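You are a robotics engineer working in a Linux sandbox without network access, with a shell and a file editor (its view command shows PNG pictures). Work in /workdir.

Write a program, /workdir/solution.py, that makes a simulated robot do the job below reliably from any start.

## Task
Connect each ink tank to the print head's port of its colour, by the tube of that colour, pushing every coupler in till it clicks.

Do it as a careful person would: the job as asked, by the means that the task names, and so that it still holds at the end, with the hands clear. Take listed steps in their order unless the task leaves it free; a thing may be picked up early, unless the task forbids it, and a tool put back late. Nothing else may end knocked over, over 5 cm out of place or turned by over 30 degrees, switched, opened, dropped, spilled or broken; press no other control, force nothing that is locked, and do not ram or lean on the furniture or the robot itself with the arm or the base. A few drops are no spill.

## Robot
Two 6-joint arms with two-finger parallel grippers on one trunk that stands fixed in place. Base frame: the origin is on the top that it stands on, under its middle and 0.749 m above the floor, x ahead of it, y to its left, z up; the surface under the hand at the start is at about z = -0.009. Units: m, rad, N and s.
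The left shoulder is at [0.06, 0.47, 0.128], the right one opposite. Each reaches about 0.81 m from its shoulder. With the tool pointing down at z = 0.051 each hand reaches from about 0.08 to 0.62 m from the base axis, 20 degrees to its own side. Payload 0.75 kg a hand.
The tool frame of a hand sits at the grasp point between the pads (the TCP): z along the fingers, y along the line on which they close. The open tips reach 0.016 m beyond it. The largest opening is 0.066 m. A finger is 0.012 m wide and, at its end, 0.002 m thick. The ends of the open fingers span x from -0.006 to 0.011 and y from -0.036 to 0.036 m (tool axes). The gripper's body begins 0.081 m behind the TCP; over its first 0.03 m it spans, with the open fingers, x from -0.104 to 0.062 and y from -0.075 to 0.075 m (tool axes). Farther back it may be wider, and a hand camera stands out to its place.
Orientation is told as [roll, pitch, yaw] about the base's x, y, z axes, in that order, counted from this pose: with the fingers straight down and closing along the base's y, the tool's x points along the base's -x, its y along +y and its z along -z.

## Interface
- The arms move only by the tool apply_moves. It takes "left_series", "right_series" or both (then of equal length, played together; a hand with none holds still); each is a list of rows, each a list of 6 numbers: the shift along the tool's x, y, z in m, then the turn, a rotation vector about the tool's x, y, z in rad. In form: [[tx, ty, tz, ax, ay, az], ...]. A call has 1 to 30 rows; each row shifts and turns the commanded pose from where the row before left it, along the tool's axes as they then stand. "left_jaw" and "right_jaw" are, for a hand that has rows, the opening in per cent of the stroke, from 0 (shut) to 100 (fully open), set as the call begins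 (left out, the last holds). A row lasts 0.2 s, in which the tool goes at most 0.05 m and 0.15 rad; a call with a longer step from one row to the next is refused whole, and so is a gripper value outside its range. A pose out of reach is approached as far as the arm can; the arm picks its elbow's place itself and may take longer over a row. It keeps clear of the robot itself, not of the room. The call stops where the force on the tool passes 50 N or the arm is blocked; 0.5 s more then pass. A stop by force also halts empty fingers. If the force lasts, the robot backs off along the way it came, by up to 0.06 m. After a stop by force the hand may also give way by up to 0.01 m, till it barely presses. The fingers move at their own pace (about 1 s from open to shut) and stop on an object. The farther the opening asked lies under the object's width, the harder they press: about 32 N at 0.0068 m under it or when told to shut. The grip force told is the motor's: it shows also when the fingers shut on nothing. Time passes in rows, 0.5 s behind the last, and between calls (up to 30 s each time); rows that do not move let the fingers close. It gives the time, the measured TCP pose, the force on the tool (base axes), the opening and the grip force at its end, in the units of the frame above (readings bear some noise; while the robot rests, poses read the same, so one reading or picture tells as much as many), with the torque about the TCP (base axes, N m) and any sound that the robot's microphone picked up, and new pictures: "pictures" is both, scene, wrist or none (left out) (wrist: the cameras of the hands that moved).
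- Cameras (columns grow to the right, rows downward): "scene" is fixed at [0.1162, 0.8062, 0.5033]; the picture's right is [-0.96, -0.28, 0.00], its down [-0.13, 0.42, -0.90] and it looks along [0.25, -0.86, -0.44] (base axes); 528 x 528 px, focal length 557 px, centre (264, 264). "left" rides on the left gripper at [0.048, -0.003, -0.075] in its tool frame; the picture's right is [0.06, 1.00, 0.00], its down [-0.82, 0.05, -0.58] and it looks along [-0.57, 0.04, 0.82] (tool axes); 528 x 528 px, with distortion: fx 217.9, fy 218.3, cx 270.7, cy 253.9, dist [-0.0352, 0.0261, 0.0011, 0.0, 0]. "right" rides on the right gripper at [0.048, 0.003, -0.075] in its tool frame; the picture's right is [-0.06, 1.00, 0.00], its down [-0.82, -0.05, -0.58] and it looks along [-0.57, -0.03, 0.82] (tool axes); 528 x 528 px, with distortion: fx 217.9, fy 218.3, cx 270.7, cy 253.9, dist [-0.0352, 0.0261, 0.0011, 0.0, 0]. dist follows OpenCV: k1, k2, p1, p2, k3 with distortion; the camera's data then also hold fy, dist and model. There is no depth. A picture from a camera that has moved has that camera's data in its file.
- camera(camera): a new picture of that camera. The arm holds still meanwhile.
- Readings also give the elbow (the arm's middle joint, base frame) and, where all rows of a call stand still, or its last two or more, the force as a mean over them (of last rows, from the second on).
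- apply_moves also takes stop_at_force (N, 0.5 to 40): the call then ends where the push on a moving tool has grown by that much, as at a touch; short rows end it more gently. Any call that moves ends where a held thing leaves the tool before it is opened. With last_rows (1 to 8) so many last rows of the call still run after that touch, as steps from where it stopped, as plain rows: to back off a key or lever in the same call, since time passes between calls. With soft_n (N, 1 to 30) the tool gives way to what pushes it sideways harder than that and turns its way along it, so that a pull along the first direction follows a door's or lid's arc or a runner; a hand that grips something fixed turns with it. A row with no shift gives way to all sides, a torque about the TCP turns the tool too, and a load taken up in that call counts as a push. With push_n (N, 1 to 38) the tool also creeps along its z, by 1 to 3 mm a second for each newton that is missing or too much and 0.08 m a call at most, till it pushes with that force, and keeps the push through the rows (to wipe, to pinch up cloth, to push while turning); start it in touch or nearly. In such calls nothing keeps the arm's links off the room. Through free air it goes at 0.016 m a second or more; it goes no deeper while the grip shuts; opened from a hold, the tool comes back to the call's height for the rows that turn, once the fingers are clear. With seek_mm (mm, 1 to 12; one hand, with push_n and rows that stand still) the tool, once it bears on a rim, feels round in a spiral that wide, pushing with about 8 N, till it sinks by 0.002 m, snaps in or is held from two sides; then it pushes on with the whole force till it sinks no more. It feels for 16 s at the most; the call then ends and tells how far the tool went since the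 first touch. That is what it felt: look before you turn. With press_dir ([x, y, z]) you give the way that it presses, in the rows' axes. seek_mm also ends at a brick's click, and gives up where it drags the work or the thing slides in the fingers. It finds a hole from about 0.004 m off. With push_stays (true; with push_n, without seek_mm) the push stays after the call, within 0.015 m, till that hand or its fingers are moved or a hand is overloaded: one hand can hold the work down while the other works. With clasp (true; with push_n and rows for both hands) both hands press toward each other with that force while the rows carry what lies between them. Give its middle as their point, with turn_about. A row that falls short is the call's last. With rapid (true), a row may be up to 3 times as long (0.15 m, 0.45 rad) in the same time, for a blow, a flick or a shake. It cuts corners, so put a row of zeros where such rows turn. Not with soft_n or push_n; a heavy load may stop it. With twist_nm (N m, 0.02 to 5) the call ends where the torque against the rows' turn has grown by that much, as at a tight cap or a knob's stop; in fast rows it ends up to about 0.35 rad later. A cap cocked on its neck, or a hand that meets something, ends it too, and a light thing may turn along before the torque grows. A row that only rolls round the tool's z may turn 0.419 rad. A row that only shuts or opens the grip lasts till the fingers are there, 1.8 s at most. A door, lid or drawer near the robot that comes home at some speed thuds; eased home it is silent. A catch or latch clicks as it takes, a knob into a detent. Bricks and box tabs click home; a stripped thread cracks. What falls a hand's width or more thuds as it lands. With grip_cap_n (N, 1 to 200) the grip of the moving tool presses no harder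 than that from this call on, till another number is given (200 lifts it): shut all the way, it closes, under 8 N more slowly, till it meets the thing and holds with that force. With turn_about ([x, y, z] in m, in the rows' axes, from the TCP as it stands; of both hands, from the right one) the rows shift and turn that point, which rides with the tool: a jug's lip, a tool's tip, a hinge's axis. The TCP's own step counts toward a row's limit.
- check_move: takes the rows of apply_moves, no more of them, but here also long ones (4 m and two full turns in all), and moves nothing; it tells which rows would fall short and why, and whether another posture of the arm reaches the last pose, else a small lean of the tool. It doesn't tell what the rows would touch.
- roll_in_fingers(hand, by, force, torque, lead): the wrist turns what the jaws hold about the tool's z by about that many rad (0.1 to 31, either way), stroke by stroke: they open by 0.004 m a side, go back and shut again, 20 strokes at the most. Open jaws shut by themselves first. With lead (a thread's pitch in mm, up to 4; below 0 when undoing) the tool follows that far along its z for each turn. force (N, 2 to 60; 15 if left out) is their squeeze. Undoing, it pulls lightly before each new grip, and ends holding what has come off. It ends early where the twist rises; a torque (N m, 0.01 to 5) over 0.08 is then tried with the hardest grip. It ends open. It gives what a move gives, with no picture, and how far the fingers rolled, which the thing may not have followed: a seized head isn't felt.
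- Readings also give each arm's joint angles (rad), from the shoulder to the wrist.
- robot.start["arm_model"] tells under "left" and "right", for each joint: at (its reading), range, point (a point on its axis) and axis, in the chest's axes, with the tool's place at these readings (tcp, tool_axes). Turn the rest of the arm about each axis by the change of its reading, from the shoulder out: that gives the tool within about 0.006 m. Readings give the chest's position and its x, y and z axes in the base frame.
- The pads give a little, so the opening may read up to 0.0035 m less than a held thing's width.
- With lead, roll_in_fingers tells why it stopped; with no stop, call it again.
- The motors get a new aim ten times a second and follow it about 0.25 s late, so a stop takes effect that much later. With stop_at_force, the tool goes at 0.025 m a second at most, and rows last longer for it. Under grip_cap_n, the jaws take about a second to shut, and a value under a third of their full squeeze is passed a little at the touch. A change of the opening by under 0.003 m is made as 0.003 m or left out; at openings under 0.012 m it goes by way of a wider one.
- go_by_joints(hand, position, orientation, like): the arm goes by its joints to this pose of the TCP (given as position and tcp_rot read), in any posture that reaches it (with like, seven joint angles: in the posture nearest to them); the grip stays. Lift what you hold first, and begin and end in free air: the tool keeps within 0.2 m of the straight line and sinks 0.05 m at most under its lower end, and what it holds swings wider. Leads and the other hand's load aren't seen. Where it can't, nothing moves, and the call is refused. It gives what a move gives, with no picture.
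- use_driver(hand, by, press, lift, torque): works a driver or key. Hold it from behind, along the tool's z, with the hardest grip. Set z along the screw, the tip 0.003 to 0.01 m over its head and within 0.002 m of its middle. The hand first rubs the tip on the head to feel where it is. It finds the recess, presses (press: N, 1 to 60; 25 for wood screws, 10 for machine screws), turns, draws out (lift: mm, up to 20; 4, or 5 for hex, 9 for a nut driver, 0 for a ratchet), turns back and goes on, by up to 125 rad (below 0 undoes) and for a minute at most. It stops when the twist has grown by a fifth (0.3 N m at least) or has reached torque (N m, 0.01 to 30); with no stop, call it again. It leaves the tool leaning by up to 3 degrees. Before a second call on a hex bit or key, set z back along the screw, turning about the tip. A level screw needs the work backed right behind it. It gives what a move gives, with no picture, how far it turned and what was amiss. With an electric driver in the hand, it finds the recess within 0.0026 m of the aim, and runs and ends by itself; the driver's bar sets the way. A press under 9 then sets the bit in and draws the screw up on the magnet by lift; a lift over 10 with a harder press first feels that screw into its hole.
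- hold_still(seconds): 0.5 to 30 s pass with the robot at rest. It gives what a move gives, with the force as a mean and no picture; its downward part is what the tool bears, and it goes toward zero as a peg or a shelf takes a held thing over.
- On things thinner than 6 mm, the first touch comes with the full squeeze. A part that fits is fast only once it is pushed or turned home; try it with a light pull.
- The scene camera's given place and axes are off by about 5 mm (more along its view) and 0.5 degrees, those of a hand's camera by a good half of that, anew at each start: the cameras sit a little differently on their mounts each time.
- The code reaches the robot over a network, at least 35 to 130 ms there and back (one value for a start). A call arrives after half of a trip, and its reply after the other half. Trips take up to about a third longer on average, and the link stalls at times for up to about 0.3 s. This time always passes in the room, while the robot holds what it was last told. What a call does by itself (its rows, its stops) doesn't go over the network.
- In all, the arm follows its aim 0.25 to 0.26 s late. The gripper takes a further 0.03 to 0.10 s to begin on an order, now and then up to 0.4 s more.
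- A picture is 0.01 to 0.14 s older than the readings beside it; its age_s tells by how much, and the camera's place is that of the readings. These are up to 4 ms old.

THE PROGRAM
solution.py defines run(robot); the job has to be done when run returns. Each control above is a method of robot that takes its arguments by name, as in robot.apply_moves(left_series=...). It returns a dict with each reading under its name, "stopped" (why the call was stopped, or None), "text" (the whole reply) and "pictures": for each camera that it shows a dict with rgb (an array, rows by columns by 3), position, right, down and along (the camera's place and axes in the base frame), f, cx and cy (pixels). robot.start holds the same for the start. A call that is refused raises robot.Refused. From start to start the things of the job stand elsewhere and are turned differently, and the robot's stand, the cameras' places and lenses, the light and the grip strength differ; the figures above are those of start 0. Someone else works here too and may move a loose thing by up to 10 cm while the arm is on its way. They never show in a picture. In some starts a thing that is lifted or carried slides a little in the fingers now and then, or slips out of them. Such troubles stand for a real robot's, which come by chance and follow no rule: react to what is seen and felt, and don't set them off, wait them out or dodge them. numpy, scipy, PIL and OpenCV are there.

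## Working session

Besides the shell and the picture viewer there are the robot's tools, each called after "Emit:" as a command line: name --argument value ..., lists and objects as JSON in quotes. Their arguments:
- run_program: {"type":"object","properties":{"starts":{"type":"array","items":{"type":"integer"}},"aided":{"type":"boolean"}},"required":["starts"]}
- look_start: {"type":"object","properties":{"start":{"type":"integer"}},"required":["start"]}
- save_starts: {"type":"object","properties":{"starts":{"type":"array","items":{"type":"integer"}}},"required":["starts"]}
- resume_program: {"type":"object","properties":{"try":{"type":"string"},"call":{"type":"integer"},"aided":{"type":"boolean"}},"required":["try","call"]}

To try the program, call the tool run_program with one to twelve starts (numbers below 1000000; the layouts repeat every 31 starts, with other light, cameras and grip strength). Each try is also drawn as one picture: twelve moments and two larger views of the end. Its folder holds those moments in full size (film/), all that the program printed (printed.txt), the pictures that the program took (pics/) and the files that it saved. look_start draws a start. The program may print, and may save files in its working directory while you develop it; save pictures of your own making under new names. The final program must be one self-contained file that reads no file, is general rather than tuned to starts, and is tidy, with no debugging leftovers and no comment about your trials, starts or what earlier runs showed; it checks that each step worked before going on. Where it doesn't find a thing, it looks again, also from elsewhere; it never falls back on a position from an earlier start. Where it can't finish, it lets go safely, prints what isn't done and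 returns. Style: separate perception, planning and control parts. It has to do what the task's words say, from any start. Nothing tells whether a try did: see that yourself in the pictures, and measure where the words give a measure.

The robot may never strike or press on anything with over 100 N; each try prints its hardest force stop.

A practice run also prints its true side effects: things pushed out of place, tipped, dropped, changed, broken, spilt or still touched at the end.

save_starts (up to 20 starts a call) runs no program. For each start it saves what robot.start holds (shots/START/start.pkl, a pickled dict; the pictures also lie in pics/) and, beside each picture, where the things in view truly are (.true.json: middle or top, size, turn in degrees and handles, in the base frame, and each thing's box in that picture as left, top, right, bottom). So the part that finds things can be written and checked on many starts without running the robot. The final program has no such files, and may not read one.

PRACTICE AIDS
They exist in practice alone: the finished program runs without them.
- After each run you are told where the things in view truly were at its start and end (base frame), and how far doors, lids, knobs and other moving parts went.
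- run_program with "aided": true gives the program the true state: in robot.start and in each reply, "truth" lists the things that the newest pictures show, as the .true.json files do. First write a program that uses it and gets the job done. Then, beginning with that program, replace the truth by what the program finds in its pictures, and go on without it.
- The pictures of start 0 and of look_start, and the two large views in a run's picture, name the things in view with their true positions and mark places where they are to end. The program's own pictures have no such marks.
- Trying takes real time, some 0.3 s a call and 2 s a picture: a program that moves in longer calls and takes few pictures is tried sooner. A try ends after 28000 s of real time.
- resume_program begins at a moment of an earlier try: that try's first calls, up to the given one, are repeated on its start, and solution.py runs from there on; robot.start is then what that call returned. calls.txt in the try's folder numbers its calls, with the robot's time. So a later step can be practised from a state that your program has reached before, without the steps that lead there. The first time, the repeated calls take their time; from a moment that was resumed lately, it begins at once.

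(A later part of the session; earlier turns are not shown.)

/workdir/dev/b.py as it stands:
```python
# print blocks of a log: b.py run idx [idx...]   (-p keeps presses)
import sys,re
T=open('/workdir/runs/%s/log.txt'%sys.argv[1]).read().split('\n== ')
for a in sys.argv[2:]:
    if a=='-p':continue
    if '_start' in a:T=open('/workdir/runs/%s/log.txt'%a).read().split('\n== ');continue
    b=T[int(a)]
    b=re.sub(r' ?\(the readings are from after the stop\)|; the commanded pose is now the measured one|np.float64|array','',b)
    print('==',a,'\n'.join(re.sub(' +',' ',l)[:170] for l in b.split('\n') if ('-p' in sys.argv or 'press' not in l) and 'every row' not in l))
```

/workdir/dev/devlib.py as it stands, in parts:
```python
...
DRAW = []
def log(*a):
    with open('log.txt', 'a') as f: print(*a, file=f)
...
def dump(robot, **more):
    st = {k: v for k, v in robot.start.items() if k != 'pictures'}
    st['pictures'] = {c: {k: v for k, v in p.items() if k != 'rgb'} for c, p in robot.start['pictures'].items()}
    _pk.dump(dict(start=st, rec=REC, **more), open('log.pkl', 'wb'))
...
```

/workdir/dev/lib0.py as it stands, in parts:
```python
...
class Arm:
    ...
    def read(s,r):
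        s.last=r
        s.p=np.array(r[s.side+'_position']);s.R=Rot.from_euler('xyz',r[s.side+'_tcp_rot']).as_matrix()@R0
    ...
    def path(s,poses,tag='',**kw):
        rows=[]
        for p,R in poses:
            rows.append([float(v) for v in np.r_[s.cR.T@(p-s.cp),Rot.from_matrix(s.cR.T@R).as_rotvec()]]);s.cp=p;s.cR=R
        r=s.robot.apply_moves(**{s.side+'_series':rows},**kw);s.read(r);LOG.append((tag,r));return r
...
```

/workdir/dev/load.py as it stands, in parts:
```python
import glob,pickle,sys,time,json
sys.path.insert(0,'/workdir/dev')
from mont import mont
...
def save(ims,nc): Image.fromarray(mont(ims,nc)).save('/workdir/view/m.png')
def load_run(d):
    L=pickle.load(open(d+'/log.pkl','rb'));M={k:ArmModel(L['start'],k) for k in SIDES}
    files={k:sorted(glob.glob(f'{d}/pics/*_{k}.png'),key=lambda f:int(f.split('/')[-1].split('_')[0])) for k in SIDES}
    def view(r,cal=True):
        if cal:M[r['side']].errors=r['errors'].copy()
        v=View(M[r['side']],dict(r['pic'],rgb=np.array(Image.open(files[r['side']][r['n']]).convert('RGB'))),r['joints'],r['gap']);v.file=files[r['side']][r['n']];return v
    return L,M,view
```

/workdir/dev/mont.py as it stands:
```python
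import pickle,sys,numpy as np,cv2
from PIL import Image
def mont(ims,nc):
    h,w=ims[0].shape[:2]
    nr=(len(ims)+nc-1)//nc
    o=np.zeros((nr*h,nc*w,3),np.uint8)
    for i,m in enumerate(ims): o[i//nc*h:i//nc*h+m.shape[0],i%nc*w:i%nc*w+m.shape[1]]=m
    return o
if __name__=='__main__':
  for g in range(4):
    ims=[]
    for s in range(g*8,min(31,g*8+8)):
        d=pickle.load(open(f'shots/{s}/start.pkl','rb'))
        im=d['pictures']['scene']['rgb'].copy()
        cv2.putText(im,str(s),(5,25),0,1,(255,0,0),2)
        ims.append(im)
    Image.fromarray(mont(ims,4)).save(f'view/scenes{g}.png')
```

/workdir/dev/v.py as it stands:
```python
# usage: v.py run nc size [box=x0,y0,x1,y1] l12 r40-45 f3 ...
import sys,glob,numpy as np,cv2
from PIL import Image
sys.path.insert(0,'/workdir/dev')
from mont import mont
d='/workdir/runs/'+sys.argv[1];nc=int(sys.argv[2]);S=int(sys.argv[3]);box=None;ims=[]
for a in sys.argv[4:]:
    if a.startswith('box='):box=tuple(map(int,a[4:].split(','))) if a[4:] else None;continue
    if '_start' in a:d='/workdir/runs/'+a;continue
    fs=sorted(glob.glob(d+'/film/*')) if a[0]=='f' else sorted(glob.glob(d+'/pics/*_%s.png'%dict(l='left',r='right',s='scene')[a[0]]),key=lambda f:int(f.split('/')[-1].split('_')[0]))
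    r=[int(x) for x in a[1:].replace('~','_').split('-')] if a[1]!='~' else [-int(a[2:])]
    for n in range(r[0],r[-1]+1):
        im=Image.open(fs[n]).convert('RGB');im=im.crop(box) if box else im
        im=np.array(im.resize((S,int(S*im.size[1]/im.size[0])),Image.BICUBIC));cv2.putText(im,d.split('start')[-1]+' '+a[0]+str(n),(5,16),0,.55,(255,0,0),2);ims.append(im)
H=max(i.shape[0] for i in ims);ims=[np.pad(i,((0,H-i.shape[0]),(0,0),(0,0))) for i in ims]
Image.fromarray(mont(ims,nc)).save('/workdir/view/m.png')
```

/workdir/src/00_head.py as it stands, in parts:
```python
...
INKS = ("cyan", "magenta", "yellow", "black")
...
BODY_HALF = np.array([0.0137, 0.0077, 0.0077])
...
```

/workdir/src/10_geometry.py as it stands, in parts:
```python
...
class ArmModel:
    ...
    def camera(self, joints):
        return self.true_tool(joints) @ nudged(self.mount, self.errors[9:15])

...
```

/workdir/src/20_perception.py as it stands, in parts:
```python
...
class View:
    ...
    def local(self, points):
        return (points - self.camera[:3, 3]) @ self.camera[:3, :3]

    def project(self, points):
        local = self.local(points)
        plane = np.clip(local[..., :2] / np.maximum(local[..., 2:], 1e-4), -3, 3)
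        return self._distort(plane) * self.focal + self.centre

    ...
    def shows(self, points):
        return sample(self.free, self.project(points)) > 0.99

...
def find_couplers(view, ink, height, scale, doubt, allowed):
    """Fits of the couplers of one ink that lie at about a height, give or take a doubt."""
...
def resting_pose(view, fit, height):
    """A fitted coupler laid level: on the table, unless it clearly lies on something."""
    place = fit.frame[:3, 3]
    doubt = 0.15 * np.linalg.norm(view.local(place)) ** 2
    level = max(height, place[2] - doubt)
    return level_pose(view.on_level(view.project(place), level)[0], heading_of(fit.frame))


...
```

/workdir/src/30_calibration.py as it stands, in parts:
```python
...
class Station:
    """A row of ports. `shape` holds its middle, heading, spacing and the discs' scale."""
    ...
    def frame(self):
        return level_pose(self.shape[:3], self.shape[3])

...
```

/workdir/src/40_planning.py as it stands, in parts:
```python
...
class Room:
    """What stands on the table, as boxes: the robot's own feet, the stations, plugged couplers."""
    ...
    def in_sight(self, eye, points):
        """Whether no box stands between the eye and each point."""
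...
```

View /workdir/view/m.png

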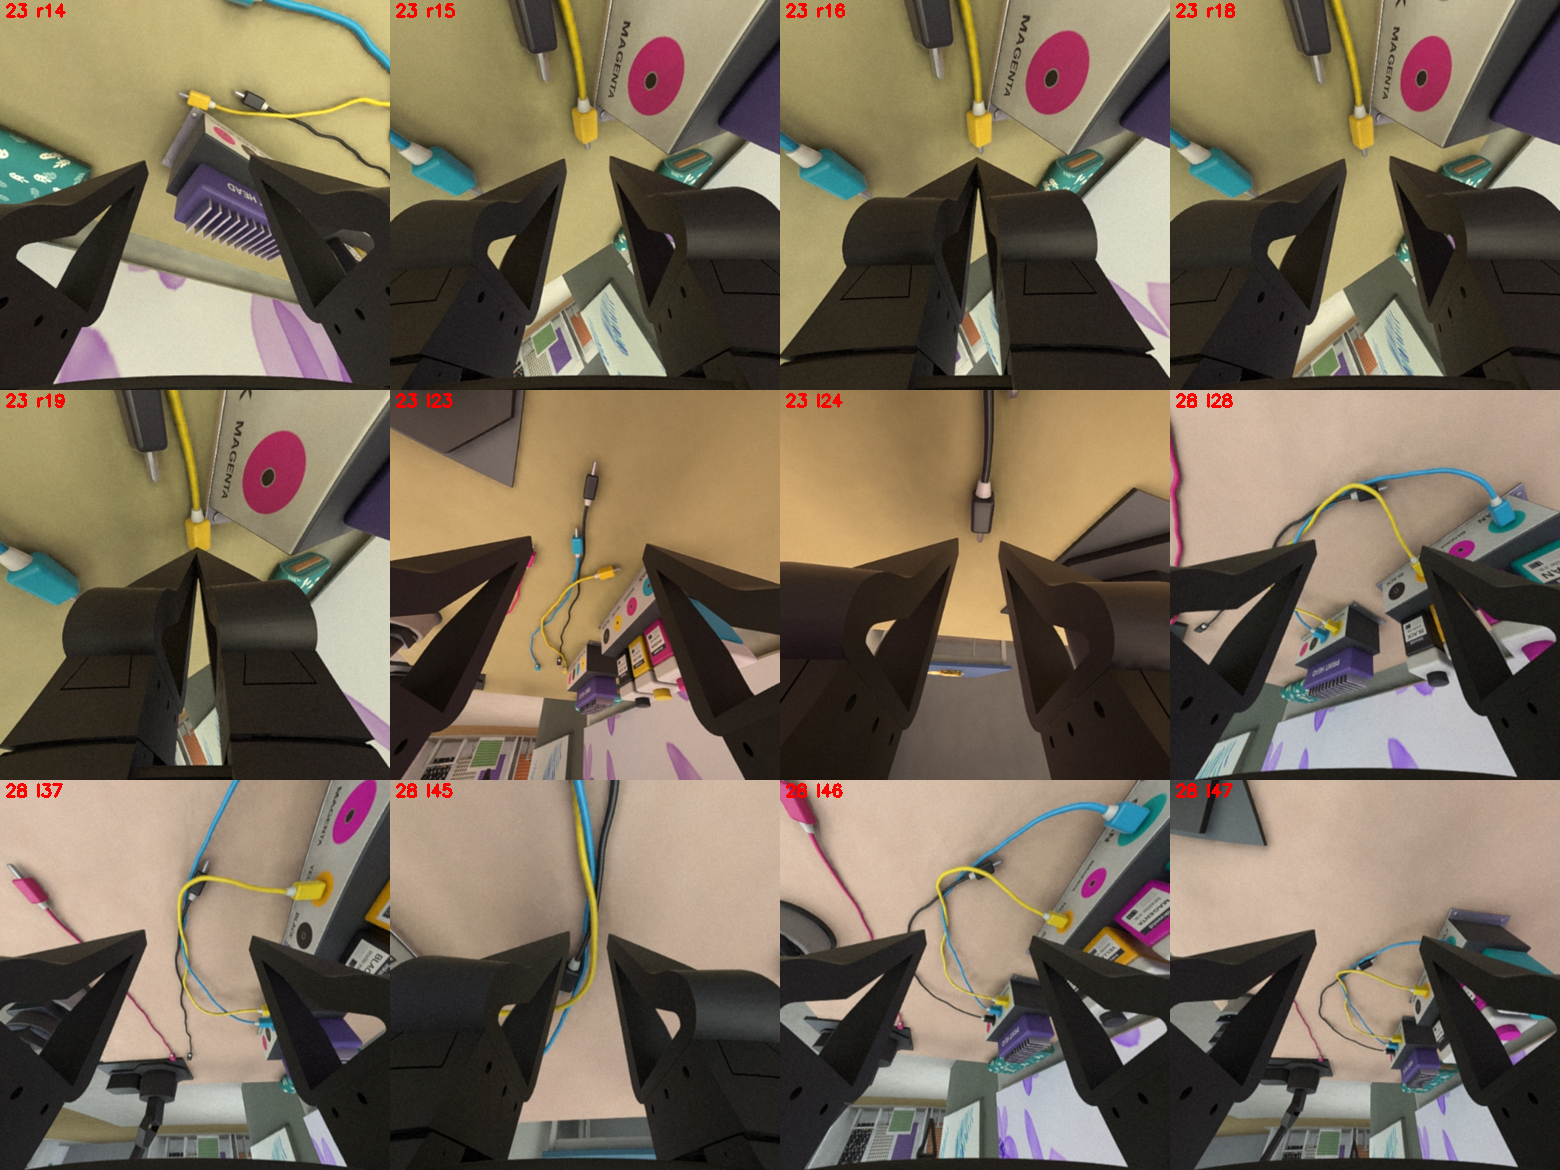

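```bash
cd /workdir && cat > dev/g.py <<'EOF'
# leaned grips and their outcome
import sys,glob,re
for d in sorted(sum((glob.glob('/workdir/runs/%s_*'%a) for a in sys.argv[1:]),[])):
    for i,b in enumerate(open(d+'/log.txt').read().split('\n== ')):
        g=re.findall(r'grip (\S+) (\S+) (\w+) clear (\S+)',b)
        if g and abs(float(g[-1][1]))>12:
            h=re.findall(r'held (\[.*?\] \[.*?\].*)',b)
            print(d.split('/')[-1],i,b[2]+b.split("'")[3][0],*g[-1],'gap',re.findall(r'gap (\S+)',b),re.sub(' +',' ',h[0]) if h else 'LOST','touch',b.count('touch'),'B'*('behind' in b)+'D'*('set down' in b)+'S'*('left the' in b))
EOF
python dev/g.py 014 015 016 017 018; python dev/b.py 017_start17 1 2 4 018_start30 3 7 8 | grep -v "down \[\|gap"
```

```text
014_start0 8 rm 20.0 -26.0 False 75.3 gap ['-11.5'] LOST touch 0 
014_start0 9 rm 20.0 -26.0 False 81.6 gap ['2.6', '0.8'] [ 1.5 0.8 -0.4] [ 2.1 -2.3 -1.5] 0.53 0.52 touch 0 D
014_start2 1 ry 20.0 18.0 False 7.6 gap ['-0.6'] [0.3 0.3 1.4] [ 2. -1.7 -0. ] 1.00 0.35 touch 1 
014_start2 8 rm 20.0 -18.0 False 67.1 gap ['-0.6'] [-2.2 0.3 4.7] [ 0.1 -1.5 -0.4] 0.98 0.50 touch 1 
014_start3 8 lm 20.0 18.0 False 66.5 gap ['2.5', '0.8'] [ 1.4 0.2 -1. ] [-2.4 -1.4 2.5] 0.52 0.51 touch 0 D
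014_start5 4 rc 20.0 -26.0 False 24.4 gap ['2.5', '-0.3'] [ 0.4 -0.2 2.4] [-1.5 -1.6 -0.7] 0.86 0.33 touch 1 
015_start1 9 rm 20.0 -26.0 False 56.7 gap ['1.0'] [-2.3 0.9 1.5] [ 1.3 4.1 -1.6] 0.50 0.43 touch 0 D
015_start10 1 rb 20.0 26.0 False 10.3 gap ['1.1'] [-5.6 -0.1 3.4] [-0.9 5.5 1.1] 0.54 0.45 touch 1 
015_start10 8 rm 20.0 -18.0 False 68.3 gap ['1.8', '0.8'] [ 1.8 0.4 -2.1] [ 1.8 -1.3 -2.2] 0.57 0.46 touch 2 
015_start11 1 ly 20.0 -26.0 False 9.7 gap ['2.9', '1.0'] [0.8 0.4 2.7] [ 2. 1.1 -1.4] 0.55 0.39 touch 1 
015_start11 8 rm 20.0 -18.0 False 73.2 gap ['1.7', '1.2'] [-0.6 0.2 1.1] [ 2.9 -2.6 -1.3] 0.62 0.49 touch 1 B
015_start6 8 rm 20.0 -26.0 False 91.1 gap ['3.4', '-14.7'] LOST touch 0 
015_start6 9 rm 20.0 -26.0 False 89.2 gap ['3.1', '-14.7'] LOST touch 0 
015_start6 10 rm 20.0 -26.0 False 86.4 gap ['2.7', '-14.7'] LOST touch 0 
015_start6 11 rm 20.0 -26.0 False 83.4 gap ['2.9', '-14.7'] LOST touch 0 
015_start6 12 rm 20.0 -26.0 False 79.3 gap ['2.7', '-14.7'] LOST touch 0 
015_start6 13 rm 20.0 -26.0 False 75.2 gap ['2.1', '-12.6'] LOST touch 0 
015_start7 1 ly 20.0 -18.0 False 14.4 gap ['2.4', '1.6'] LOST touch 0 
015_start7 2 ly 20.0 -18.0 False 14.9 gap ['1.3'] [-1. 0.4 -0.4] [ 3.1 -0.6 -0.2] 0.91 0.48 touch 1 
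015_start7 6 rc 20.0 -18.0 False 32.6 gap ['2.4', '1.0'] [-1.9 0.8 2.4] [ 2.4 1.3 -1.6] 0.53 0.44 touch 0 D
015_start8 12 rm 20.0 -18.0 False 99.7 gap ['-0.3'] [-1.9 0.1 4.9] [-0.4 -3.1 -1.3] 0.91 0.48 touch 1 
015_start9 1 lb 20.0 -26.0 False 9.2 gap ['-0.5'] [-1.6 -0.1 3.3] [ 0.3 -0.4 -0.3] 0.67 0.22 touch 1 
015_start9 10 rm 0.0 33.0 False 0.6 gap ['-14.8'] LOST touch 0 
016_start12 7 lb 20.0 18.0 False 48.3 gap ['2.0'] [-0. 0.3 2.6] [ 0.7 -1.7 0.5] 0.66 0.27 0.0 touch 1 
016_start14 1 ry 0.0 -26.0 True 1.2 gap ['-0.5'] [-0.6 -0.5 1.3] [ 0.7 -3.9 -0. ] 1.00 0.29 0.0 touch 0 D
016_start14 11 lm 14.0 33.0 False 7.1 gap ['2.5'] [ 2.6 0.5 -5.1] [-0.5 -3.1 -0.4] 0.90 0.38 0.0 touch 1 S
016_start5 1 rc 20.0 -18.0 False 49.7 gap ['-0.2'] [ 0.5 -0.1 1.9] [-0.5 -2.6 0.3] 0.88 0.30 0.8 touch 1 B
016_start6 2 ry 20.0 -18.0 False 44.1 gap ['2.7'] [-1.1 0.2 2. ] [-0.4 -3.8 -0.2] 0.91 0.34 1.4 touch 1 
016_start7 4 ly 8.0 -18.0 False 5.0 gap ['2.2'] [ 0.5 1. -1.1] [ 0.9 -1.4 0.3] 0.98 0.27 9.5 touch 1 B
016_start8 8 lm 20.0 18.0 False 94.4 gap ['-0.3'] [-1.8 0.5 5. ] [ 1.8 -3.4 -0.6] 0.88 0.46 0.0 touch 1 
016_start9 1 lb 20.0 -26.0 False 9.5 gap ['-0.2'] [-1.3 -0.2 2.6] [-1.7 -0.8 0.3] 0.69 0.28 0.6 touch 1 
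016_start9 5 rm 20.0 26.0 False 6.8 gap ['-0.2'] [-0.1 0.2 3.1] [ 1.2 -3.9 -0.6] 0.86 0.49 0.6 touch 2 
017_start15 1 ry 20.0 18.0 False 14.3 gap ['0.9'] [-1. -0.5 0.5] [-1.9 -0.8 -0.7] 0.98 0.40 6.6 touch 2 
017_start15 2 lb 20.0 -18.0 False 5.5 gap ['2.1'] [0. 0.4 0.4] [ 2.6 -1.1 0.9] 0.71 0.34 9.6 touch 2 B
017_start16 1 ly 8.0 -26.0 False 8.3 gap ['1.6'] [ 0.2 0.6 -2.2] [ 0.3 -4.7 0.6] 0.73 0.33 11.2 touch 1 
017_start17 2 rc 20.0 18.0 False 29.5 gap ['1.1'] [ 1.3 -0.3 -4.1] [-2.7 0.8 0.3] 0.79 0.53 3.0 touch 3 
017_start17 3 lc 20.0 -18.0 False 16.1 gap ['2.0'] [-0.7 0.6 -1.1] [ 2.2 -0.5 0.2] 0.98 0.41 0.8 touch 1 
017_start17 5 ly 32.0 26.0 False 45.5 gap ['5.1', '1.1'] [-5.3 -1.1 5. ] [-3.5 -0.7 -2.1] 0.83 0.43 7.2 touch 1 
017_start18 1 rc 20.0 26.0 False 6.9 gap ['2.5'] [-1.3 -0.8 -0.5] [-2.8 -0.6 -0.4] 0.85 0.50 15.6 touch 1 
017_start19 2 lc 20.0 -26.0 False 1.9 gap ['-0.4'] [-4.9 -0.1 3. ] [-0.6 0.3 0.3] 1.00 0.31 0.0 touch 0 D
017_start19 8 lm 20.0 26.0 False 44.5 gap ['3.1'] [-1.1 0.4 2.6] [ 1.3 -2.5 0.2] 0.95 0.37 1.3 touch 1 
017_start22 2 ly 20.0 -26.0 False 8.8 gap ['2.2'] [ 0.3 0.5 -0.5] [ 2.3 -2. 0.5] 0.97 0.41 1.8 touch 1 B
017_start23 1 ry 20.0 33.0 False 1.8 gap ['0.5'] LOST touch 0 
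017_start23 2 ry 14.0 33.0 False 2.1 gap ['-1.2'] LOST touch 0 S
018_start24 10 lc 14.0 33.0 True 6.5 gap ['-2.8'] LOST touch 0 
018_start24 14 lc 20.0 -33.0 False 1.5 gap ['2.4'] [-1.4 1.2 1.7] [ 2.8 0.7 -0. ] 0.73 0.47 17.5 touch 2 
018_start25 1 lc 20.0 -18.0 False 7.3 gap ['-0.4'] [-0.5 0.5 3.4] [-0.6 -2.5 0.1] 1.00 0.35 0.0 touch 1 
018_start25 7 rm 20.0 -26.0 False 99.1 gap ['2.6'] [-0. -0.2 -2.1] [ 0.6 -3.2 0.5] 0.88 0.37 0.0 touch 1 B
018_start26 6 lc 20.0 -26.0 False 7.3 gap ['1.2'] [ 0.6 0.8 -1.6] [ 1.6 -2.1 1.5] 0.58 0.53 8.6 touch 1 
018_start26 8 rm 20.0 -26.0 False 69.9 gap ['2.2'] [-1.4 0.5 -0.9] [ 1.8 -0.2 -1. ] 0.86 0.64 1.7 touch 1 
018_start27 7 lm 32.0 18.0 False 18.4 gap ['2.8'] [-4.1 0.6 3.2] [-0.6 15.2 -0.3] 0.87 0.44 0.1 touch 1 
018_start28 13 lm 20.0 18.0 False 86.3 gap ['3.1'] [ 2.6 0.3 -2.1] [ 0.8 -4.1 -1.2] 0.74 0.44 23.3 touch 1 
018_start30 1 rc 0.0 -33.0 True 2.7 gap ['-14.5'] LOST touch 0 
018_start30 2 rc 0.0 -26.0 True 1.7 gap ['2.3'] [-1.2 0.1 -3.4] [0.1 1.3 0.5] 0.89 0.38 3.6 touch 0 D
018_start30 9 rb 20.0 -18.0 False 33.9 gap ['-0.3'] [-0.1 0.2 2.9] [-0.7 0.3 0.3] 0.66 0.24 0.0 touch 3 
018_start30 11 rm 20.0 -33.0 False 49.9 gap ['2.3'] [-4.3 0.2 7.6] [-0.4 -0.7 0.4] 0.86 0.55 0.0 touch 0 D
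== 1 ('right', 'cyan') t 127 views 13 13
 saw rc(401,-15,0,-73|1.08) ry(376,-90,0,-82|1.19)
 grip 20.0 10.0 False clear 13.9
 saw rc(401,-14,0,-71|1.27)
== 2 ('right', 'cyan') t 169 views 13 15
 saw rc(402,-16,0,-70|1.08) ry(376,-91,0,-82|1.11)
 grip 20.0 18.0 False clear 29.5
 saw rc(401,-14,0,-71|1.23)
 held [ 1.3 -0.3 -4.1] [-2.7 0.8 0.3] 0.79 0.53 3.0
 held [-0.2 -0.2 -3.6] [-2.7 4.8 0.5] 0.79 0.59 3.0
 disc [ 0. -0.4 0.1] [16. 0. 0.] 14 1.00 0.10 [0. 0. 0.]
 touch [-1.7 3.8 6.2]
 held [ 0. -0.3 -3. ] [-3.1 1.4 -0.5] 0.88 0.57 3.0
 disc [-0. -0.2 -0.4] [16. 0. -0.] 19 1.00 0.16 [-1.8 0. 1.2]
 touch [-0.5 -1.4 -0.1]
 held [ 0.6 -0.1 -2.8] [-1.6 -4.7 -0.3] 1.00 0.40 0.0
 disc [-0. -0.3 -0.4] [16. 0. -0.] 27 1.00 0.15 [-2.8 0. 1.9]
 touch [ 1.4 0.7 -0.2]
== 4 ('right', 'yellow') t 282 views 17 21
 saw ry(375,-91,0,-84|1.14)
 grip 26.0 0.0 False clear 9.8
 saw ry(375,-91,0,-86|1.15)
 held [ 1. 0.3 -1.7] [ 2.1 -0.6 0.4] 0.88 0.42 0.8
 held [-0.3 0.5 -0.7] [ 1.4 -0.2 0.2] 0.83 0.36 0.0
 disc [-0. -0.1 -0.1] [32. -0. 0.] 12 1.00 0.21 [0. 0. 0.]
 touch [-0.9 2.8 2.1]
 held [ 0.3 0.5 -1. ] [ 1.2 -0.8 0.5] 0.93 0.32 0.0
 disc [0. 0.5 0. ] [24. -0. 0.] 28 1.00 0.13 [-1.7 0. 1.2]
 touch [1.2 0.8 0.2]
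 held [ 0.6 0.5 -1.3] [ 1.7 -1.1 0.8] 1.00 0.35 0.0
 disc [-0. 0.1 -0.2] [24. 0. -0.] 29 1.00 0.18 [-0.4 0. 0.3]
 touch [-1. -1.5 -0.6]
== 3 ('right', 'yellow') t 190 views 14 18
 saw rc(300,-252,0,-77|1.05) ry(366,-248,0,-44|1.13)
 grip 20.0 0.0 False clear 8.7
 saw rc(300,-252,0,101|0.82) ry(365,-248,0,-44|1.27)
 held [ 1.3 0.1 -1.2] [ 0.4 0. -0.1] 0.93 0.29 0.0
 held [ 1.3 0.1 -1.4] [-0. 0.1 -0.5] 0.97 0.31 0.0
 disc [0. 0. 0.3] [0. 0. 0.] 14 1.00 0.20 [0. 0. 0.]
 touch [1.6 2. 0.3]
 held [ 1.4 0.1 -1.3] [-0.2 -0.4 -0.4] 1.00 0.34 0.0
 disc [0. 0.1 0.4] [-0. -0. 0.] 16 1.00 0.14 [ 1.6 0. -1.1]
 touch [ 0.3 -0.3 4.3]
 held [ 1.4 0.1 -1.3] [ 0.1 -0.4 -0. ] 0.98 0.32 0.0
 disc [-0. -0.1 0.3] [ 0. 0. -0.] 16 1.00 0.23 [ 1.8 0. -1.3]
 touch [0.1 0.9 0.1]
== 7 ('left', 'black') t 407 views 22 31
 saw lm(90,240,0,99|1.12)
 saw 
 saw lb(395,319,0,-100|0.20) lm(90,239,0,104|0.97)
 no route left None
== 8 ('left', 'black') t 452 views 31 31
 tug 174
 grip 0.0 0.0 False clear 83.0
 piece [200. 282. 4.7] -75.0
```

```bash
cd /workdir && python dev/b.py 018_start30 3 6 9 017_start17 4 6 7 -p | grep -v "down \[\|gap\|saw\|disc" | sed 's/\] \[[^]]*\] \[/] [/' ; python dev/v.py 018_start30 4 390 l23-24 l28-31 l39-40
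```

```text
== 3 ('right', 'yellow') t 190 views 14 18
 grip 20.0 0.0 False clear 8.7
 held [ 1.3 0.1 -1.2] [ 0.4 0. -0.1] 0.93 0.29 0.0
 held [ 1.3 0.1 -1.4] [-0. 0.1 -0.5] 0.97 0.31 0.0
 touch [1.6 2. 0.3]
 press 7 [1.6 2.7 0.1] [23. 16. 0.] 0
 press 0.0 [1.6 4.5 0.2] [-2. -6. -2.] 0
 held [ 1.4 0.1 -1.3] [-0.2 -0.4 -0.4] 1.00 0.34 0.0
 touch [ 0.3 -0.3 4.3]
 press 7 [ 0.4 -0.5 5.1] [17. 0. 2.] 0
 press 0.0 [ 0.3 -1. 5.4] [1. 2. 2.] 0
 held [ 1.4 0.1 -1.3] [ 0.1 -0.4 -0. ] 0.98 0.32 0.0
 touch [0.1 0.9 0.1]
 press 7 [ 8.8 -0.3 2.5] [14. 7. 3.] 0
 press 9 [12.7 -0.1 2.3] [19. 5. 3.] 1
 press 0.0 [12.8 -0.4 2.1] [3. 7. 0.] 1
== 6 ('right', 'cyan') t 332 views 22 24
 grip 20.0 0.0 False clear 42.3
 held [ 1. 0.2 -1.5] [-0.7 -0. -0. ] 0.84 0.42 0.0
 held [ 0.6 0.2 -3.1] [0.6 4.1 0.1] 0.91 0.30 0.0
 touch [-0.8 2.1 0.1]
 press 7 [-0.6 2.6 0.3] [22. 14. 0.] 1
 press 0.0 [-0.6 3.7 0.2] [-1. -2. -0.] 1
 held [ 0.5 0.2 -3. ] [ 0.1 4.3 -0.1] 0.91 0.33 0.0
 touch [-0.7 -0.1 -1.3]
 press 7 [-0.2 0.3 -1.7] [22. 13. -1.] 1
 press 0.0 [-0.3 0.4 -1.6] [-1. -3. 0.] 1
 held [ 1. 0.2 -2. ] [-0.2 -0.5 -0.1] 1.00 0.37 0.0
 touch [-0.4 -0.6 1.1]
 press 7 [ 7.6 -1.3 0.4] [11. 3. 5.] 1
 press 9 [ 8.5 -1.2 0.4] [21. 6. 3.] 1
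 press 11 [13.5 -1.2 0.6] [21. 3. 4.] 2
 press 0.0 [13.4 -1. 0.6] [-0. -3. -4.] 2
== 9 ('right', 'black') t 511 views 39 31
 grip 20.0 -18.0 False clear 33.9
 held [-0.1 0.2 2.9] [-0.7 0.3 0.3] 0.66 0.24 0.0
 held [0.2 0.2 2.1] [-0.9 2.2 0.1] 0.59 0.33 0.0
 touch [ 0.3 -1.9 -0.6]
 press 7 [ 1.8 -1.2 -0.9] [17. -1. -1.] 2
 press 0.0 [ 1.7 -1.2 -0.9] [ 1. -6. -1.] 2
 held [-0.1 0.2 2.9] [-0.6 0.2 0.1] 0.60 0.29 0.0
 touch [-0.2 1.4 0.5]
 press 7 [-0.6 3.9 0.4] [21. 7. -1.] 2
 press 0.0 [-0.9 4.2 0.9] [1. 2. 0.] 2
 held [0.4 0.1 2.5] [-0.6 -0.1 -0. ] 0.64 0.35 0.0
 touch [ 0.8 0.2 -0.5]
 press 7 [ 9. -0.1 0. ] [11. 2. 3.] 2
 press 9 [14.1 -0.2 0.1] [21. 5. 2.] 3
 press 0.0 [14. -0.1 0.1] [ 1. 3. -3.] 3
== 4 ('right', 'yellow') t 282 views 17 21
 grip 26.0 0.0 False clear 9.8
 held [ 1. 0.3 -1.7] [ 2.1 -0.6 0.4] 0.88 0.42 0.8
 held [-0.3 0.5 -0.7] [ 1.4 -0.2 0.2] 0.83 0.36 0.0
 touch [-0.9 2.8 2.1]
 press 7 [-1.2 3.4 1.8] [21. 5. -4.] 1
 press 0.0 [-1.7 3.2 1.3] [-0. -0. 3.] 1
 held [ 0.3 0.5 -1. ] [ 1.2 -0.8 0.5] 0.93 0.32 0.0
 touch [1.2 0.8 0.2]
 press 7 [ 1.3 2.3 -1.3] [30. 14. -7.] 1
 press 0.0 [ 1.3 2. -1.3] [1. 1. 0.] 1
 held [ 0.6 0.5 -1.3] [ 1.7 -1.1 0.8] 1.00 0.35 0.0
 touch [-1. -1.5 -0.6]
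 press 7 [5.5 0.1 1. ] [ 4. -11. 3.] 1
 press 9 [8.3 0.2 1. ] [24. 8. -0.] 1
 press 11 [9.7 0.6 1. ] [24. 4. -1.] 1
 press 13 [12.1 0.9 1.1] [30. 10. -3.] 2
 press 0.0 [12.1 0. 1.2] [ -9. -12. 1.] 2
== 6 ('left', 'black') t 414 views 22 27
 grip 20.0 0.0 False clear 78.2
 held [-0.6 0.5 0.4] [-0.1 -0.4 -0.6] 0.62 0.22 0.0
 held [-0.4 0.5 0.1] [-0.1 -0.3 -0.3] 0.64 0.29 0.0
 touch [-0.5 -1.6 0.8]
 press 7 [ 0.2 -2.3 1.5] [24. -6. -2.] 2
 press 0.0 [ 0.3 -2.4 1.8] [ 1. -1. 1.] 2
 held [ 0. 0.5 -0.1] [-0.4 -0.8 -0.2] 0.63 0.32 0.0
 touch [ 0.6 0.9 -1. ]
 press 7 [ 4.5 0.5 -1.8] [13. -2. 6.] 2
 press 9 [ 8.4 0.3 -1.9] [16. 2. 3.] 2
 press 11 [12.3 0.3 -2. ] [22. -3. 2.] 3
 press 0.0 [12.3 -0. -2.1] [-5. 3. 4.] 3
== 7 ('right', 'black') t 464 views 27 27
 grip 20.0 0.0 False clear 132.4
 held [ 1.9 -0. -2.6] [ 0.1 -0.1 0.3] 0.67 0.36 0.0
 held [ 2.3 -0.1 -3.2] [-0. -0. -0.1] 0.62 0.30 0.0
 touch [-0.2 -0.9 -1.6]
 press 7 [ 1.5 -1.7 -1.3] [17. -1. -1.] 2
 press 0.0 [ 0.9 -1.6 -2.9] [3. 2. 1.] 2
 held [ 2.1 0. -2.9] [ 0.1 -0.2 0.2] 0.66 0.31 0.0
 touch [ 0.9 0.3 -0.4]
 press 7 [ 6.4 0.9 -1.8] [15. 3. 5.] 2
 press 9 [10.3 1.4 -1.9] [23. 6. 0.] 2
 press 11 [13.2 1.5 -2.1] [33. 7. -2.] 3
 press 0.0 [13.2 0.9 -2.1] [ 3. 1. -4.] 3
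```

View /workdir/view/m.png

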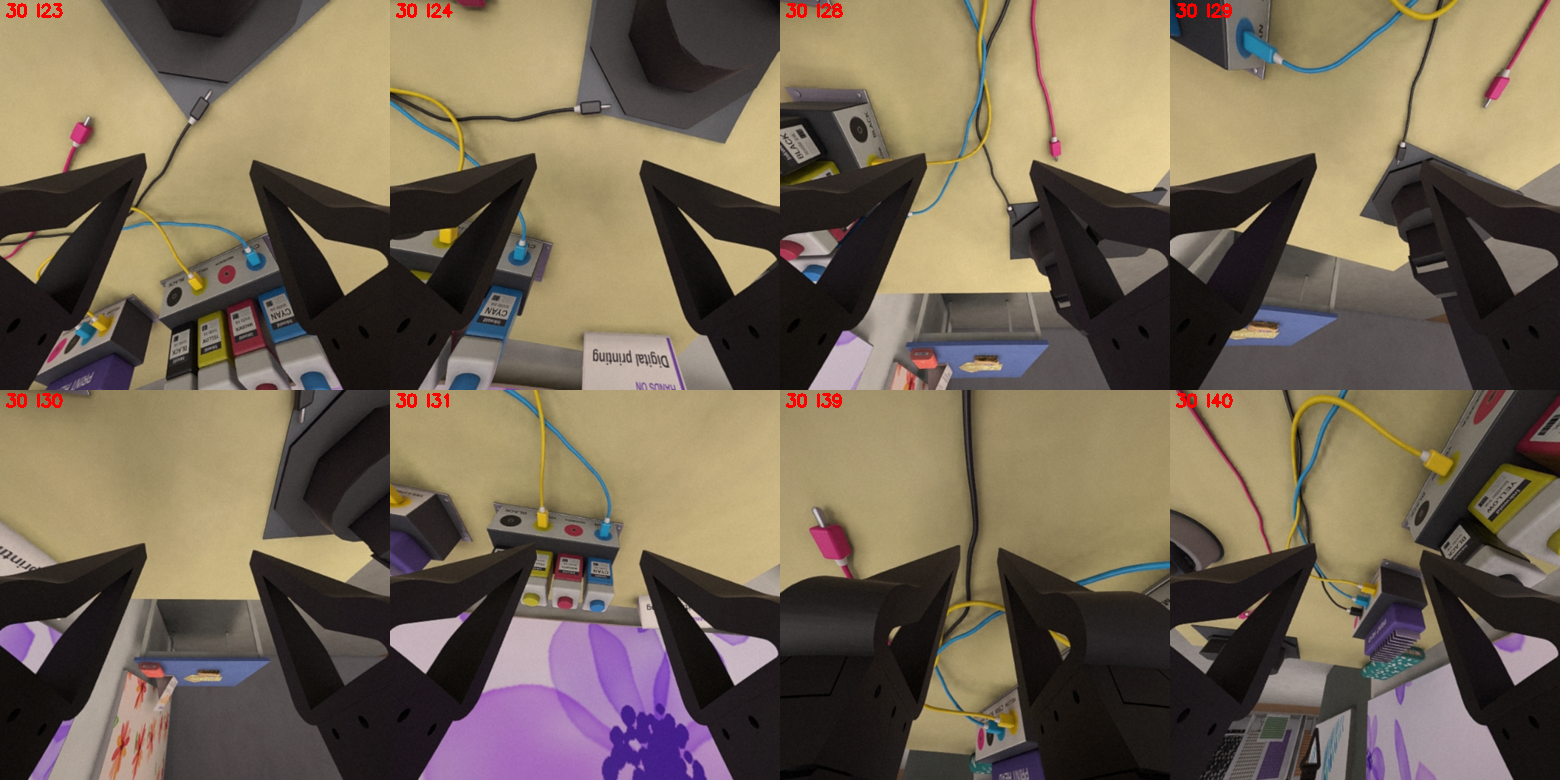

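```bash
cd /workdir && python dev/b.py 018_start30 8 10 017_start17 1 016_start14 5 018_start28 5 018_start24 2 3 10 13 14 | grep -v "disc\|held\|touch"; head -3 runs/018_start24/log.txt;  python dev/v.py 018_start24 4 390 l14 l21-22 l~10 017_start17 r15 016_start14 l19-20 018_start28 l18
```

```text
== 8 ('left', 'black') t 452 views 31 31
 tug 174
 grip 0.0 0.0 False clear 83.0
 piece [200. 282. 4.7] -75.0
 down [ 1.5 -0.2 0.3] [ 0.2 -0. -0.1] [-0.7 0.5 9.1]
 gap -2.1 32.6
== 10 ('left', 'black') t 582 views 39 37
 no route left None
 no route left None
 saw lb(172,381,0,97|0.84) lm(91,238,0,104|0.99)
 saw lb(173,381,0,96|0.73) lm(90,239,0,87|0.80)
 check: left hand would fall short: row 26, 27, 28, 29, 30 (row 26: the arm would meet the robot's body; short by 0.003 m and 0.175 rad; no clear posture reaches the last
 check: left hand would fall short: row 26, 27, 28, 29, 30 (row 26: the arm would meet the robot's body; short by 0.003 m and 0.192 rad; no clear posture reaches the last
 check: left hand would fall short: row 27, 28, 29, 30 (row 27: the arm would meet the robot's body; short by 0.004 m and 0.227 rad; another posture of the arm reaches th
 check: left hand would fall short: row 30 (row 30: the arm would meet the robot's body; short by 0.032 m and 0.0 rad; no clear posture reaches the last pose from here; i
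 check: left hand would fall short: row 27, 28, 29, 30 (row 27: the arm would meet the robot's body; short by 0.003 m and 0.244 rad; another posture of the arm reaches th
 check: left hand would fall short: row 30 (row 30: the arm would meet the robot's body; short by 0.019 m and 0.0 rad; no clear posture reaches the last pose from here; i
 grip 26.0 10.0 False clear 35.2
 saw lb(171,386,0,96|0.58)
 down [-0.9 0.5 -0.1] [ 0.3 -0.2 0. ] [ 0.5 -0.9 3.3]
 gap -0.6 33.1
== 1 ('right', 'cyan') t 127 views 13 13
 saw rc(401,-15,0,-73|1.08) ry(376,-90,0,-82|1.19)
 grip 20.0 10.0 False clear 13.9
 saw rc(401,-14,0,-71|1.27)
 down [ -2. 4.2 -10.1] [-0.9 0.5 0.5] [1. 2.4 2.7]
== 5 ('left', 'yellow') t 287 views 17 26
 saw lb(186,212,0,64|1.14) ly(260,317,0,119|1.05)
 grip 20.0 0.0 False clear 28.8
 saw ly(263,310,11,117|0.88)
 down [-0.7 0.6 -1.9] [-0.1 0.2 0.1] [ 1.8 -1.1 3.9]
 gap -14.5 16.1
== 5 ('left', 'yellow') t 282 views 17 25
 saw lc(371,327,0,62|1.04) ly(355,340,0,78|1.09)
 grip 20.0 0.0 False clear 16.5
 saw lc(370,327,0,61|1.25) ly(353,340,0,78|1.11)
 crowded
 down [ -4.9 -1.4 -12.7] [ 1.3 -0.3 -0.6] [-10.1 2.9 33.2]
== 2 ('left', 'cyan') t 174 views 13 17
 saw lc(438,261,0,77|1.09) ly(398,161,0,80|0.86)
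 no grip
== 3 ('left', 'cyan') t 184 views 14 17
 tug 35
 no grip
 no grip
 no grip
 no grip
 grip 0.0 0.0 False clear 26.1
 piece [340. 64. -1.3] 45.0
 down [-1.3 0.2 -0.3] [-0.1 0. -0.1] [ 1.1 -1.6 2.8]
 gap -2.7 33.9
== 10 ('left', 'cyan') t 466 views 39 25
 saw lc(438,299,0,61|0.96) lm(196,333,0,99|0.46)
 grip 14.0 33.0 True clear 6.5
 saw lc(438,299,0,61|1.20)
 crowded
 down [-1. 0.5 -0.5] [-0.1 -0. -0.3] [-4.7 2.5 2.3]
 gap -2.8 32.9
== 13 ('left', 'cyan') t 595 views 45 29
 tug 17
 no grip
 no grip
 no grip
== 14 ('left', 'cyan') t 628 views 52 29
 saw lc(439,298,0,63|1.14)
 grip 20.0 -33.0 False clear 1.5
 saw lc(438,298,0,63|1.23)
 crowded
 down [ 0.3 -0.7 -0.1] [0. 0. 0.3] [-3.5 2.7 1.8]
 gap 2.4 32.7
 seat black [-0.4 0.2 -0.1] [-8.9 2. -0.6] 0.52 0.25 30
 seat magenta [-0.5 -0.1 0. ] [-1.9 -0.8 0.3] 1.00 0.44 60
 seat yellow [-0.8 -0.7 -0.3] [ 3.7 1.2 -3.5] 0.73 0.37 43
 seat cyan [-0.6 0.5 0.2] [1.1 0.4 0. ] 0.78 0.35 46
 seat black [-1.4 -2.5 0. ] [15.5 0.1 -9.7] 0.58 0.39 34
 seat magenta [-1. -0.4 -0.1] [ 4.5 -0.6 0.3] 0.76 0.45 45
 seat yellow [-0.6 0.3 -0.1] [-7.9 0.2 2.9] 0.65 0.44 39
 seat cyan [ 0.2 0.7 -0.3] [1.2 1. 0.7] 0.88 0.47 53

survey 2 8 118 med 0.76 out 1 table -7.4 scale 0.929
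   st [ 446.  -121.7   46.2] -0.3 42.4 0.936
   st [447.6 177.7  46.5] -0.3 51.9 0.946
```

View /workdir/view/m.png

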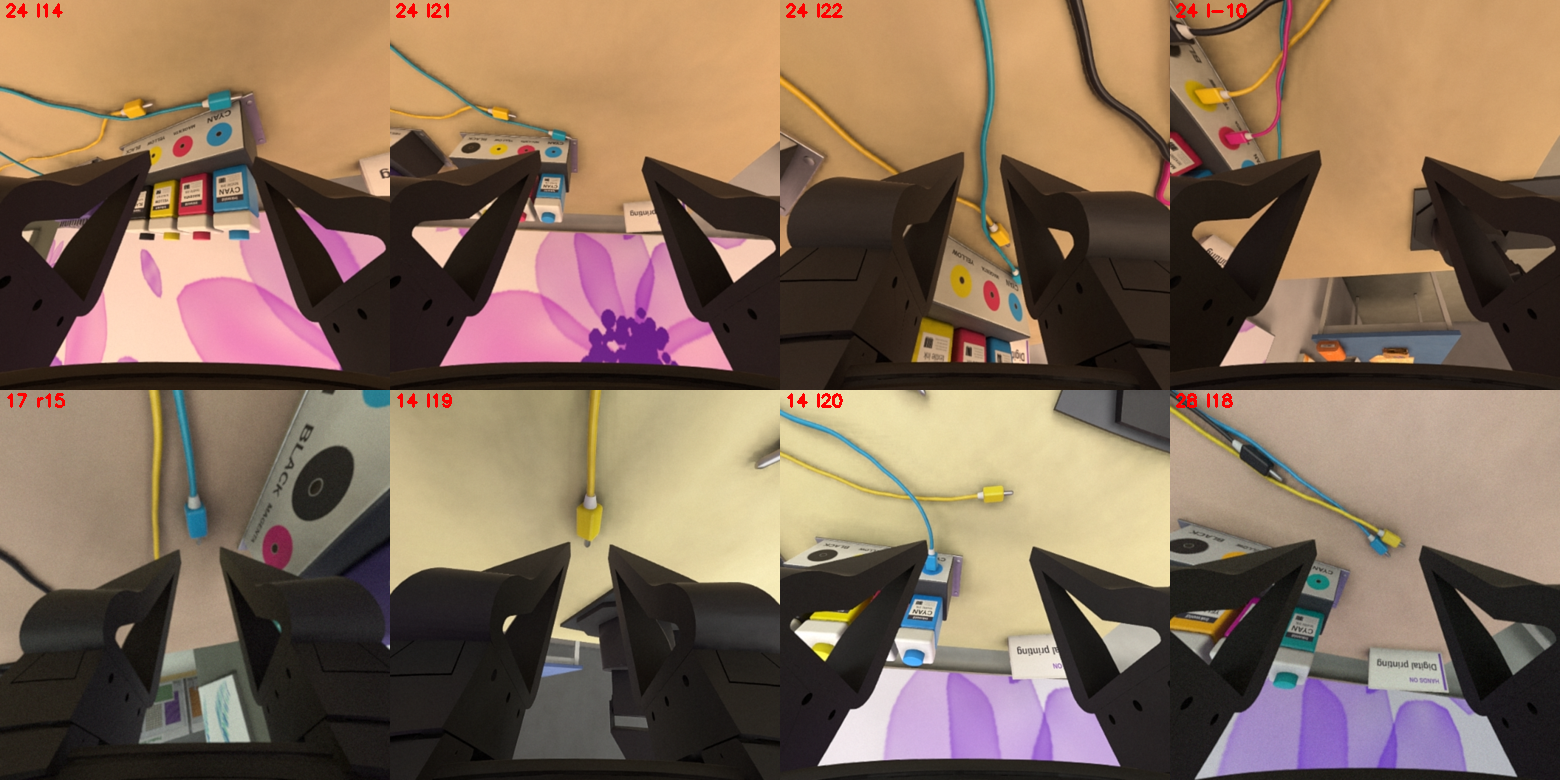

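```bash
cd /workdir && cat > dev/ev.py <<'EOF'
# evaluate the coupler finder on logged views: ev.py [tags] ; writes /tmp/ev.pkl
exec(open('/workdir/dev/load.py').read())
from multiprocessing import Pool
cv2.setNumThreads(1)
class S_: pass
def setup(d):
    L,M,view=load_run(d)
    S=S_();S.stations=[Station(*s) for s in L['stations']];S.table,S.scale=L['general'];S.rest_height=S.table+S.scale*BODY_HALF[2]
    for r in L['rec']:
        if r['kind']=='view':M[r['side']].errors=r['errors'].copy()
    return L,M,view,S
def one(d):
    L,M,view,S=setup(d);out=[]
    if len(S.stations)<2:return out
    room=Room(S);R=L['rec']
    for i,r in enumerate(R[:-1]):
        if r['kind']!='view' or r['tag'] not in ('table','find','hover','tug'):continue
        v=view(r,False)
        tr=[(t['name'].split()[0],np.array(t['middle'])) for t in R[i+1]['truth'] if 'coupler' in t['name']]
        for ink in INKS if len(sys.argv)<2 else sys.argv[1].split(','):
            t0=time.time()
            fits=find_couplers(v,ink,S.rest_height,S.scale,0.002,lambda p:(p[:,0]>-0.04)&room.in_sight(v.camera[:3,3],p));DRAW.clear()
            dt=time.time()-t0;used=set()
            for k,p in tr:
                if k!=ink:continue
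                near=[j for j,f in enumerate(fits) if np.linalg.norm(v.project(f.frame[:3,3])-v.project(p))*np.linalg.norm(v.local(p))/218<0.018]
                used|=set(near)
                if p[2]>S.table+0.025:continue
                ok=v.shows(p+0.012*np.array([[1,0,0],[-1,0,0],[0,1,0],[0,-1,0]])).all() and room.in_sight(v.camera[:3,3],p[None])[0]
                if not ok:continue
                f=max((fits[j] for j in near),key=lambda f:f.merit,default=None)
                out.append(dict(d=d,i=i,side=r['side'],n=r['n'],tag=r['tag'],ink=ink,true=p,px=v.project(p),dist=np.linalg.norm(v.local(p)),merit=f.merit if f else 0,frame=f.frame if f else None,rest=resting_pose(v,f,S.rest_height) if f else None,h=S.rest_height,fp=False,dt=dt,file=v.file))
            for j,f in enumerate(fits):
                if j not in used:out.append(dict(d=d,i=i,side=r['side'],n=r['n'],tag=r['tag'],ink=ink,px=v.project(f.frame[:3,3]),dist=np.linalg.norm(v.local(f.frame[:3,3])),merit=f.merit,frame=f.frame,fp=True,dt=dt,file=v.file))
    return out
if __name__=='__main__':
    ds=sorted(glob.glob('/workdir/runs/01[678]_*'))
    E=sum(Pool(2).map(one,ds,1),[]);pickle.dump(E,open('/tmp/ev.pkl','wb'))
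    for ink in INKS:
        A=[e for e in E if e['ink']==ink]
        if not A:continue
        print(ink,' '.join('%s:%d/%d/%d'%(hi,*[sum(1 for e in A if not e['fp'] and lo<e['dist']<=hi and e['merit']>m) for m in (0.8,0,-1)]) for lo,hi in ((0,.16),(.16,.26),(.26,.32),(.32,.4))),'FP',[sum(e['fp'] and e['merit']>m for e in A) for m in (0.8,0)],'ms %.0f'%(1000*np.mean([e['dt'] for e in A])))
EOF
cat > dev/evv.py <<'EOF'
# show crops: evv.py "python condition on e" [max]
import pickle,sys,numpy as np,cv2
from PIL import Image
sys.path.insert(0,'/workdir/dev')
from mont import mont
E=[e for e in pickle.load(open('/tmp/ev.pkl','rb')) if eval(sys.argv[1])];print(len(E));N=int(sys.argv[2]) if len(sys.argv)>2 else 40
E=[E[int(i)] for i in np.linspace(0,len(E)-1,min(N,len(E)))];ims=[]
for e in E:
    r=int(0.045*218/e['dist']*1.2);x,y=e['px'].astype(int)
    im=np.array(Image.open(e['file']).convert('RGB').crop((x-r,y-r,x+r,y+r)).resize((150,150),Image.BICUBIC))
    cv2.putText(im,'%s%s%d %s %.2f'%(e['d'].split('start')[-1],e['side'][0],e['n'],e['ink'][0],e['merit']),(2,12),0,.42,(0,255,0),1);ims.append(im)
Image.fromarray(mont(ims,10)).save('/workdir/view/m.png')
EOF
python - <<'EOF'
import pickle
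L=pickle.load(open('/workdir/runs/018_start30/log.pkl','rb'));print([r for r in L['rec'] if r['truth']][20]['truth'][:2])
EOF
time python dev/ev.py && python dev/evv.py "not e['fp'] and e['merit']==0 and e['dist']<0.29"
```

```text
[{'name': 'magenta ink tube', 'centre': [0.116, -0.012, 0.001], 'corners': [[0.094, 0.221, 0.005], [0.045, -0.229, 0.005], [0.049, -0.225, 0.004], [0.094, 0.221, 0.005]], 'top_z': 0.005}, {'name': 'magenta coupler', 'centre': [0.089, 0.242, 0.005], 'size': [0.015, 0.015, 0.047], 'yaw': 91.0, 'tilt': 90, 'foot_top_z': [-0.002, 0.013]}]multiprocessing.pool.RemoteTraceback: 
"""
Traceback (most recent call last):
  File "/workdir/dev/ev.py", line 19, in one
    tr=[(t['name'].split()[0],np.array(t['middle'])) for t in R[i+1]['truth'] if 'coupler' in t['name']]
                                       ~^^^^^^^^^^
KeyError: 'middle'
"""

The above exception was the direct cause of the following exception:

Traceback (most recent call last):
  File "/workdir/dev/ev.py", line 38, in <module>
    E=sum(Pool(2).map(one,ds,1),[]);pickle.dump(E,open('/tmp/ev.pkl','wb'))
          ~~~~~~~~~~~^^^^^^^^^^
KeyError: 'middle'

real	0m1.643s
user	0m1.440s
sys	0m0.264s
```

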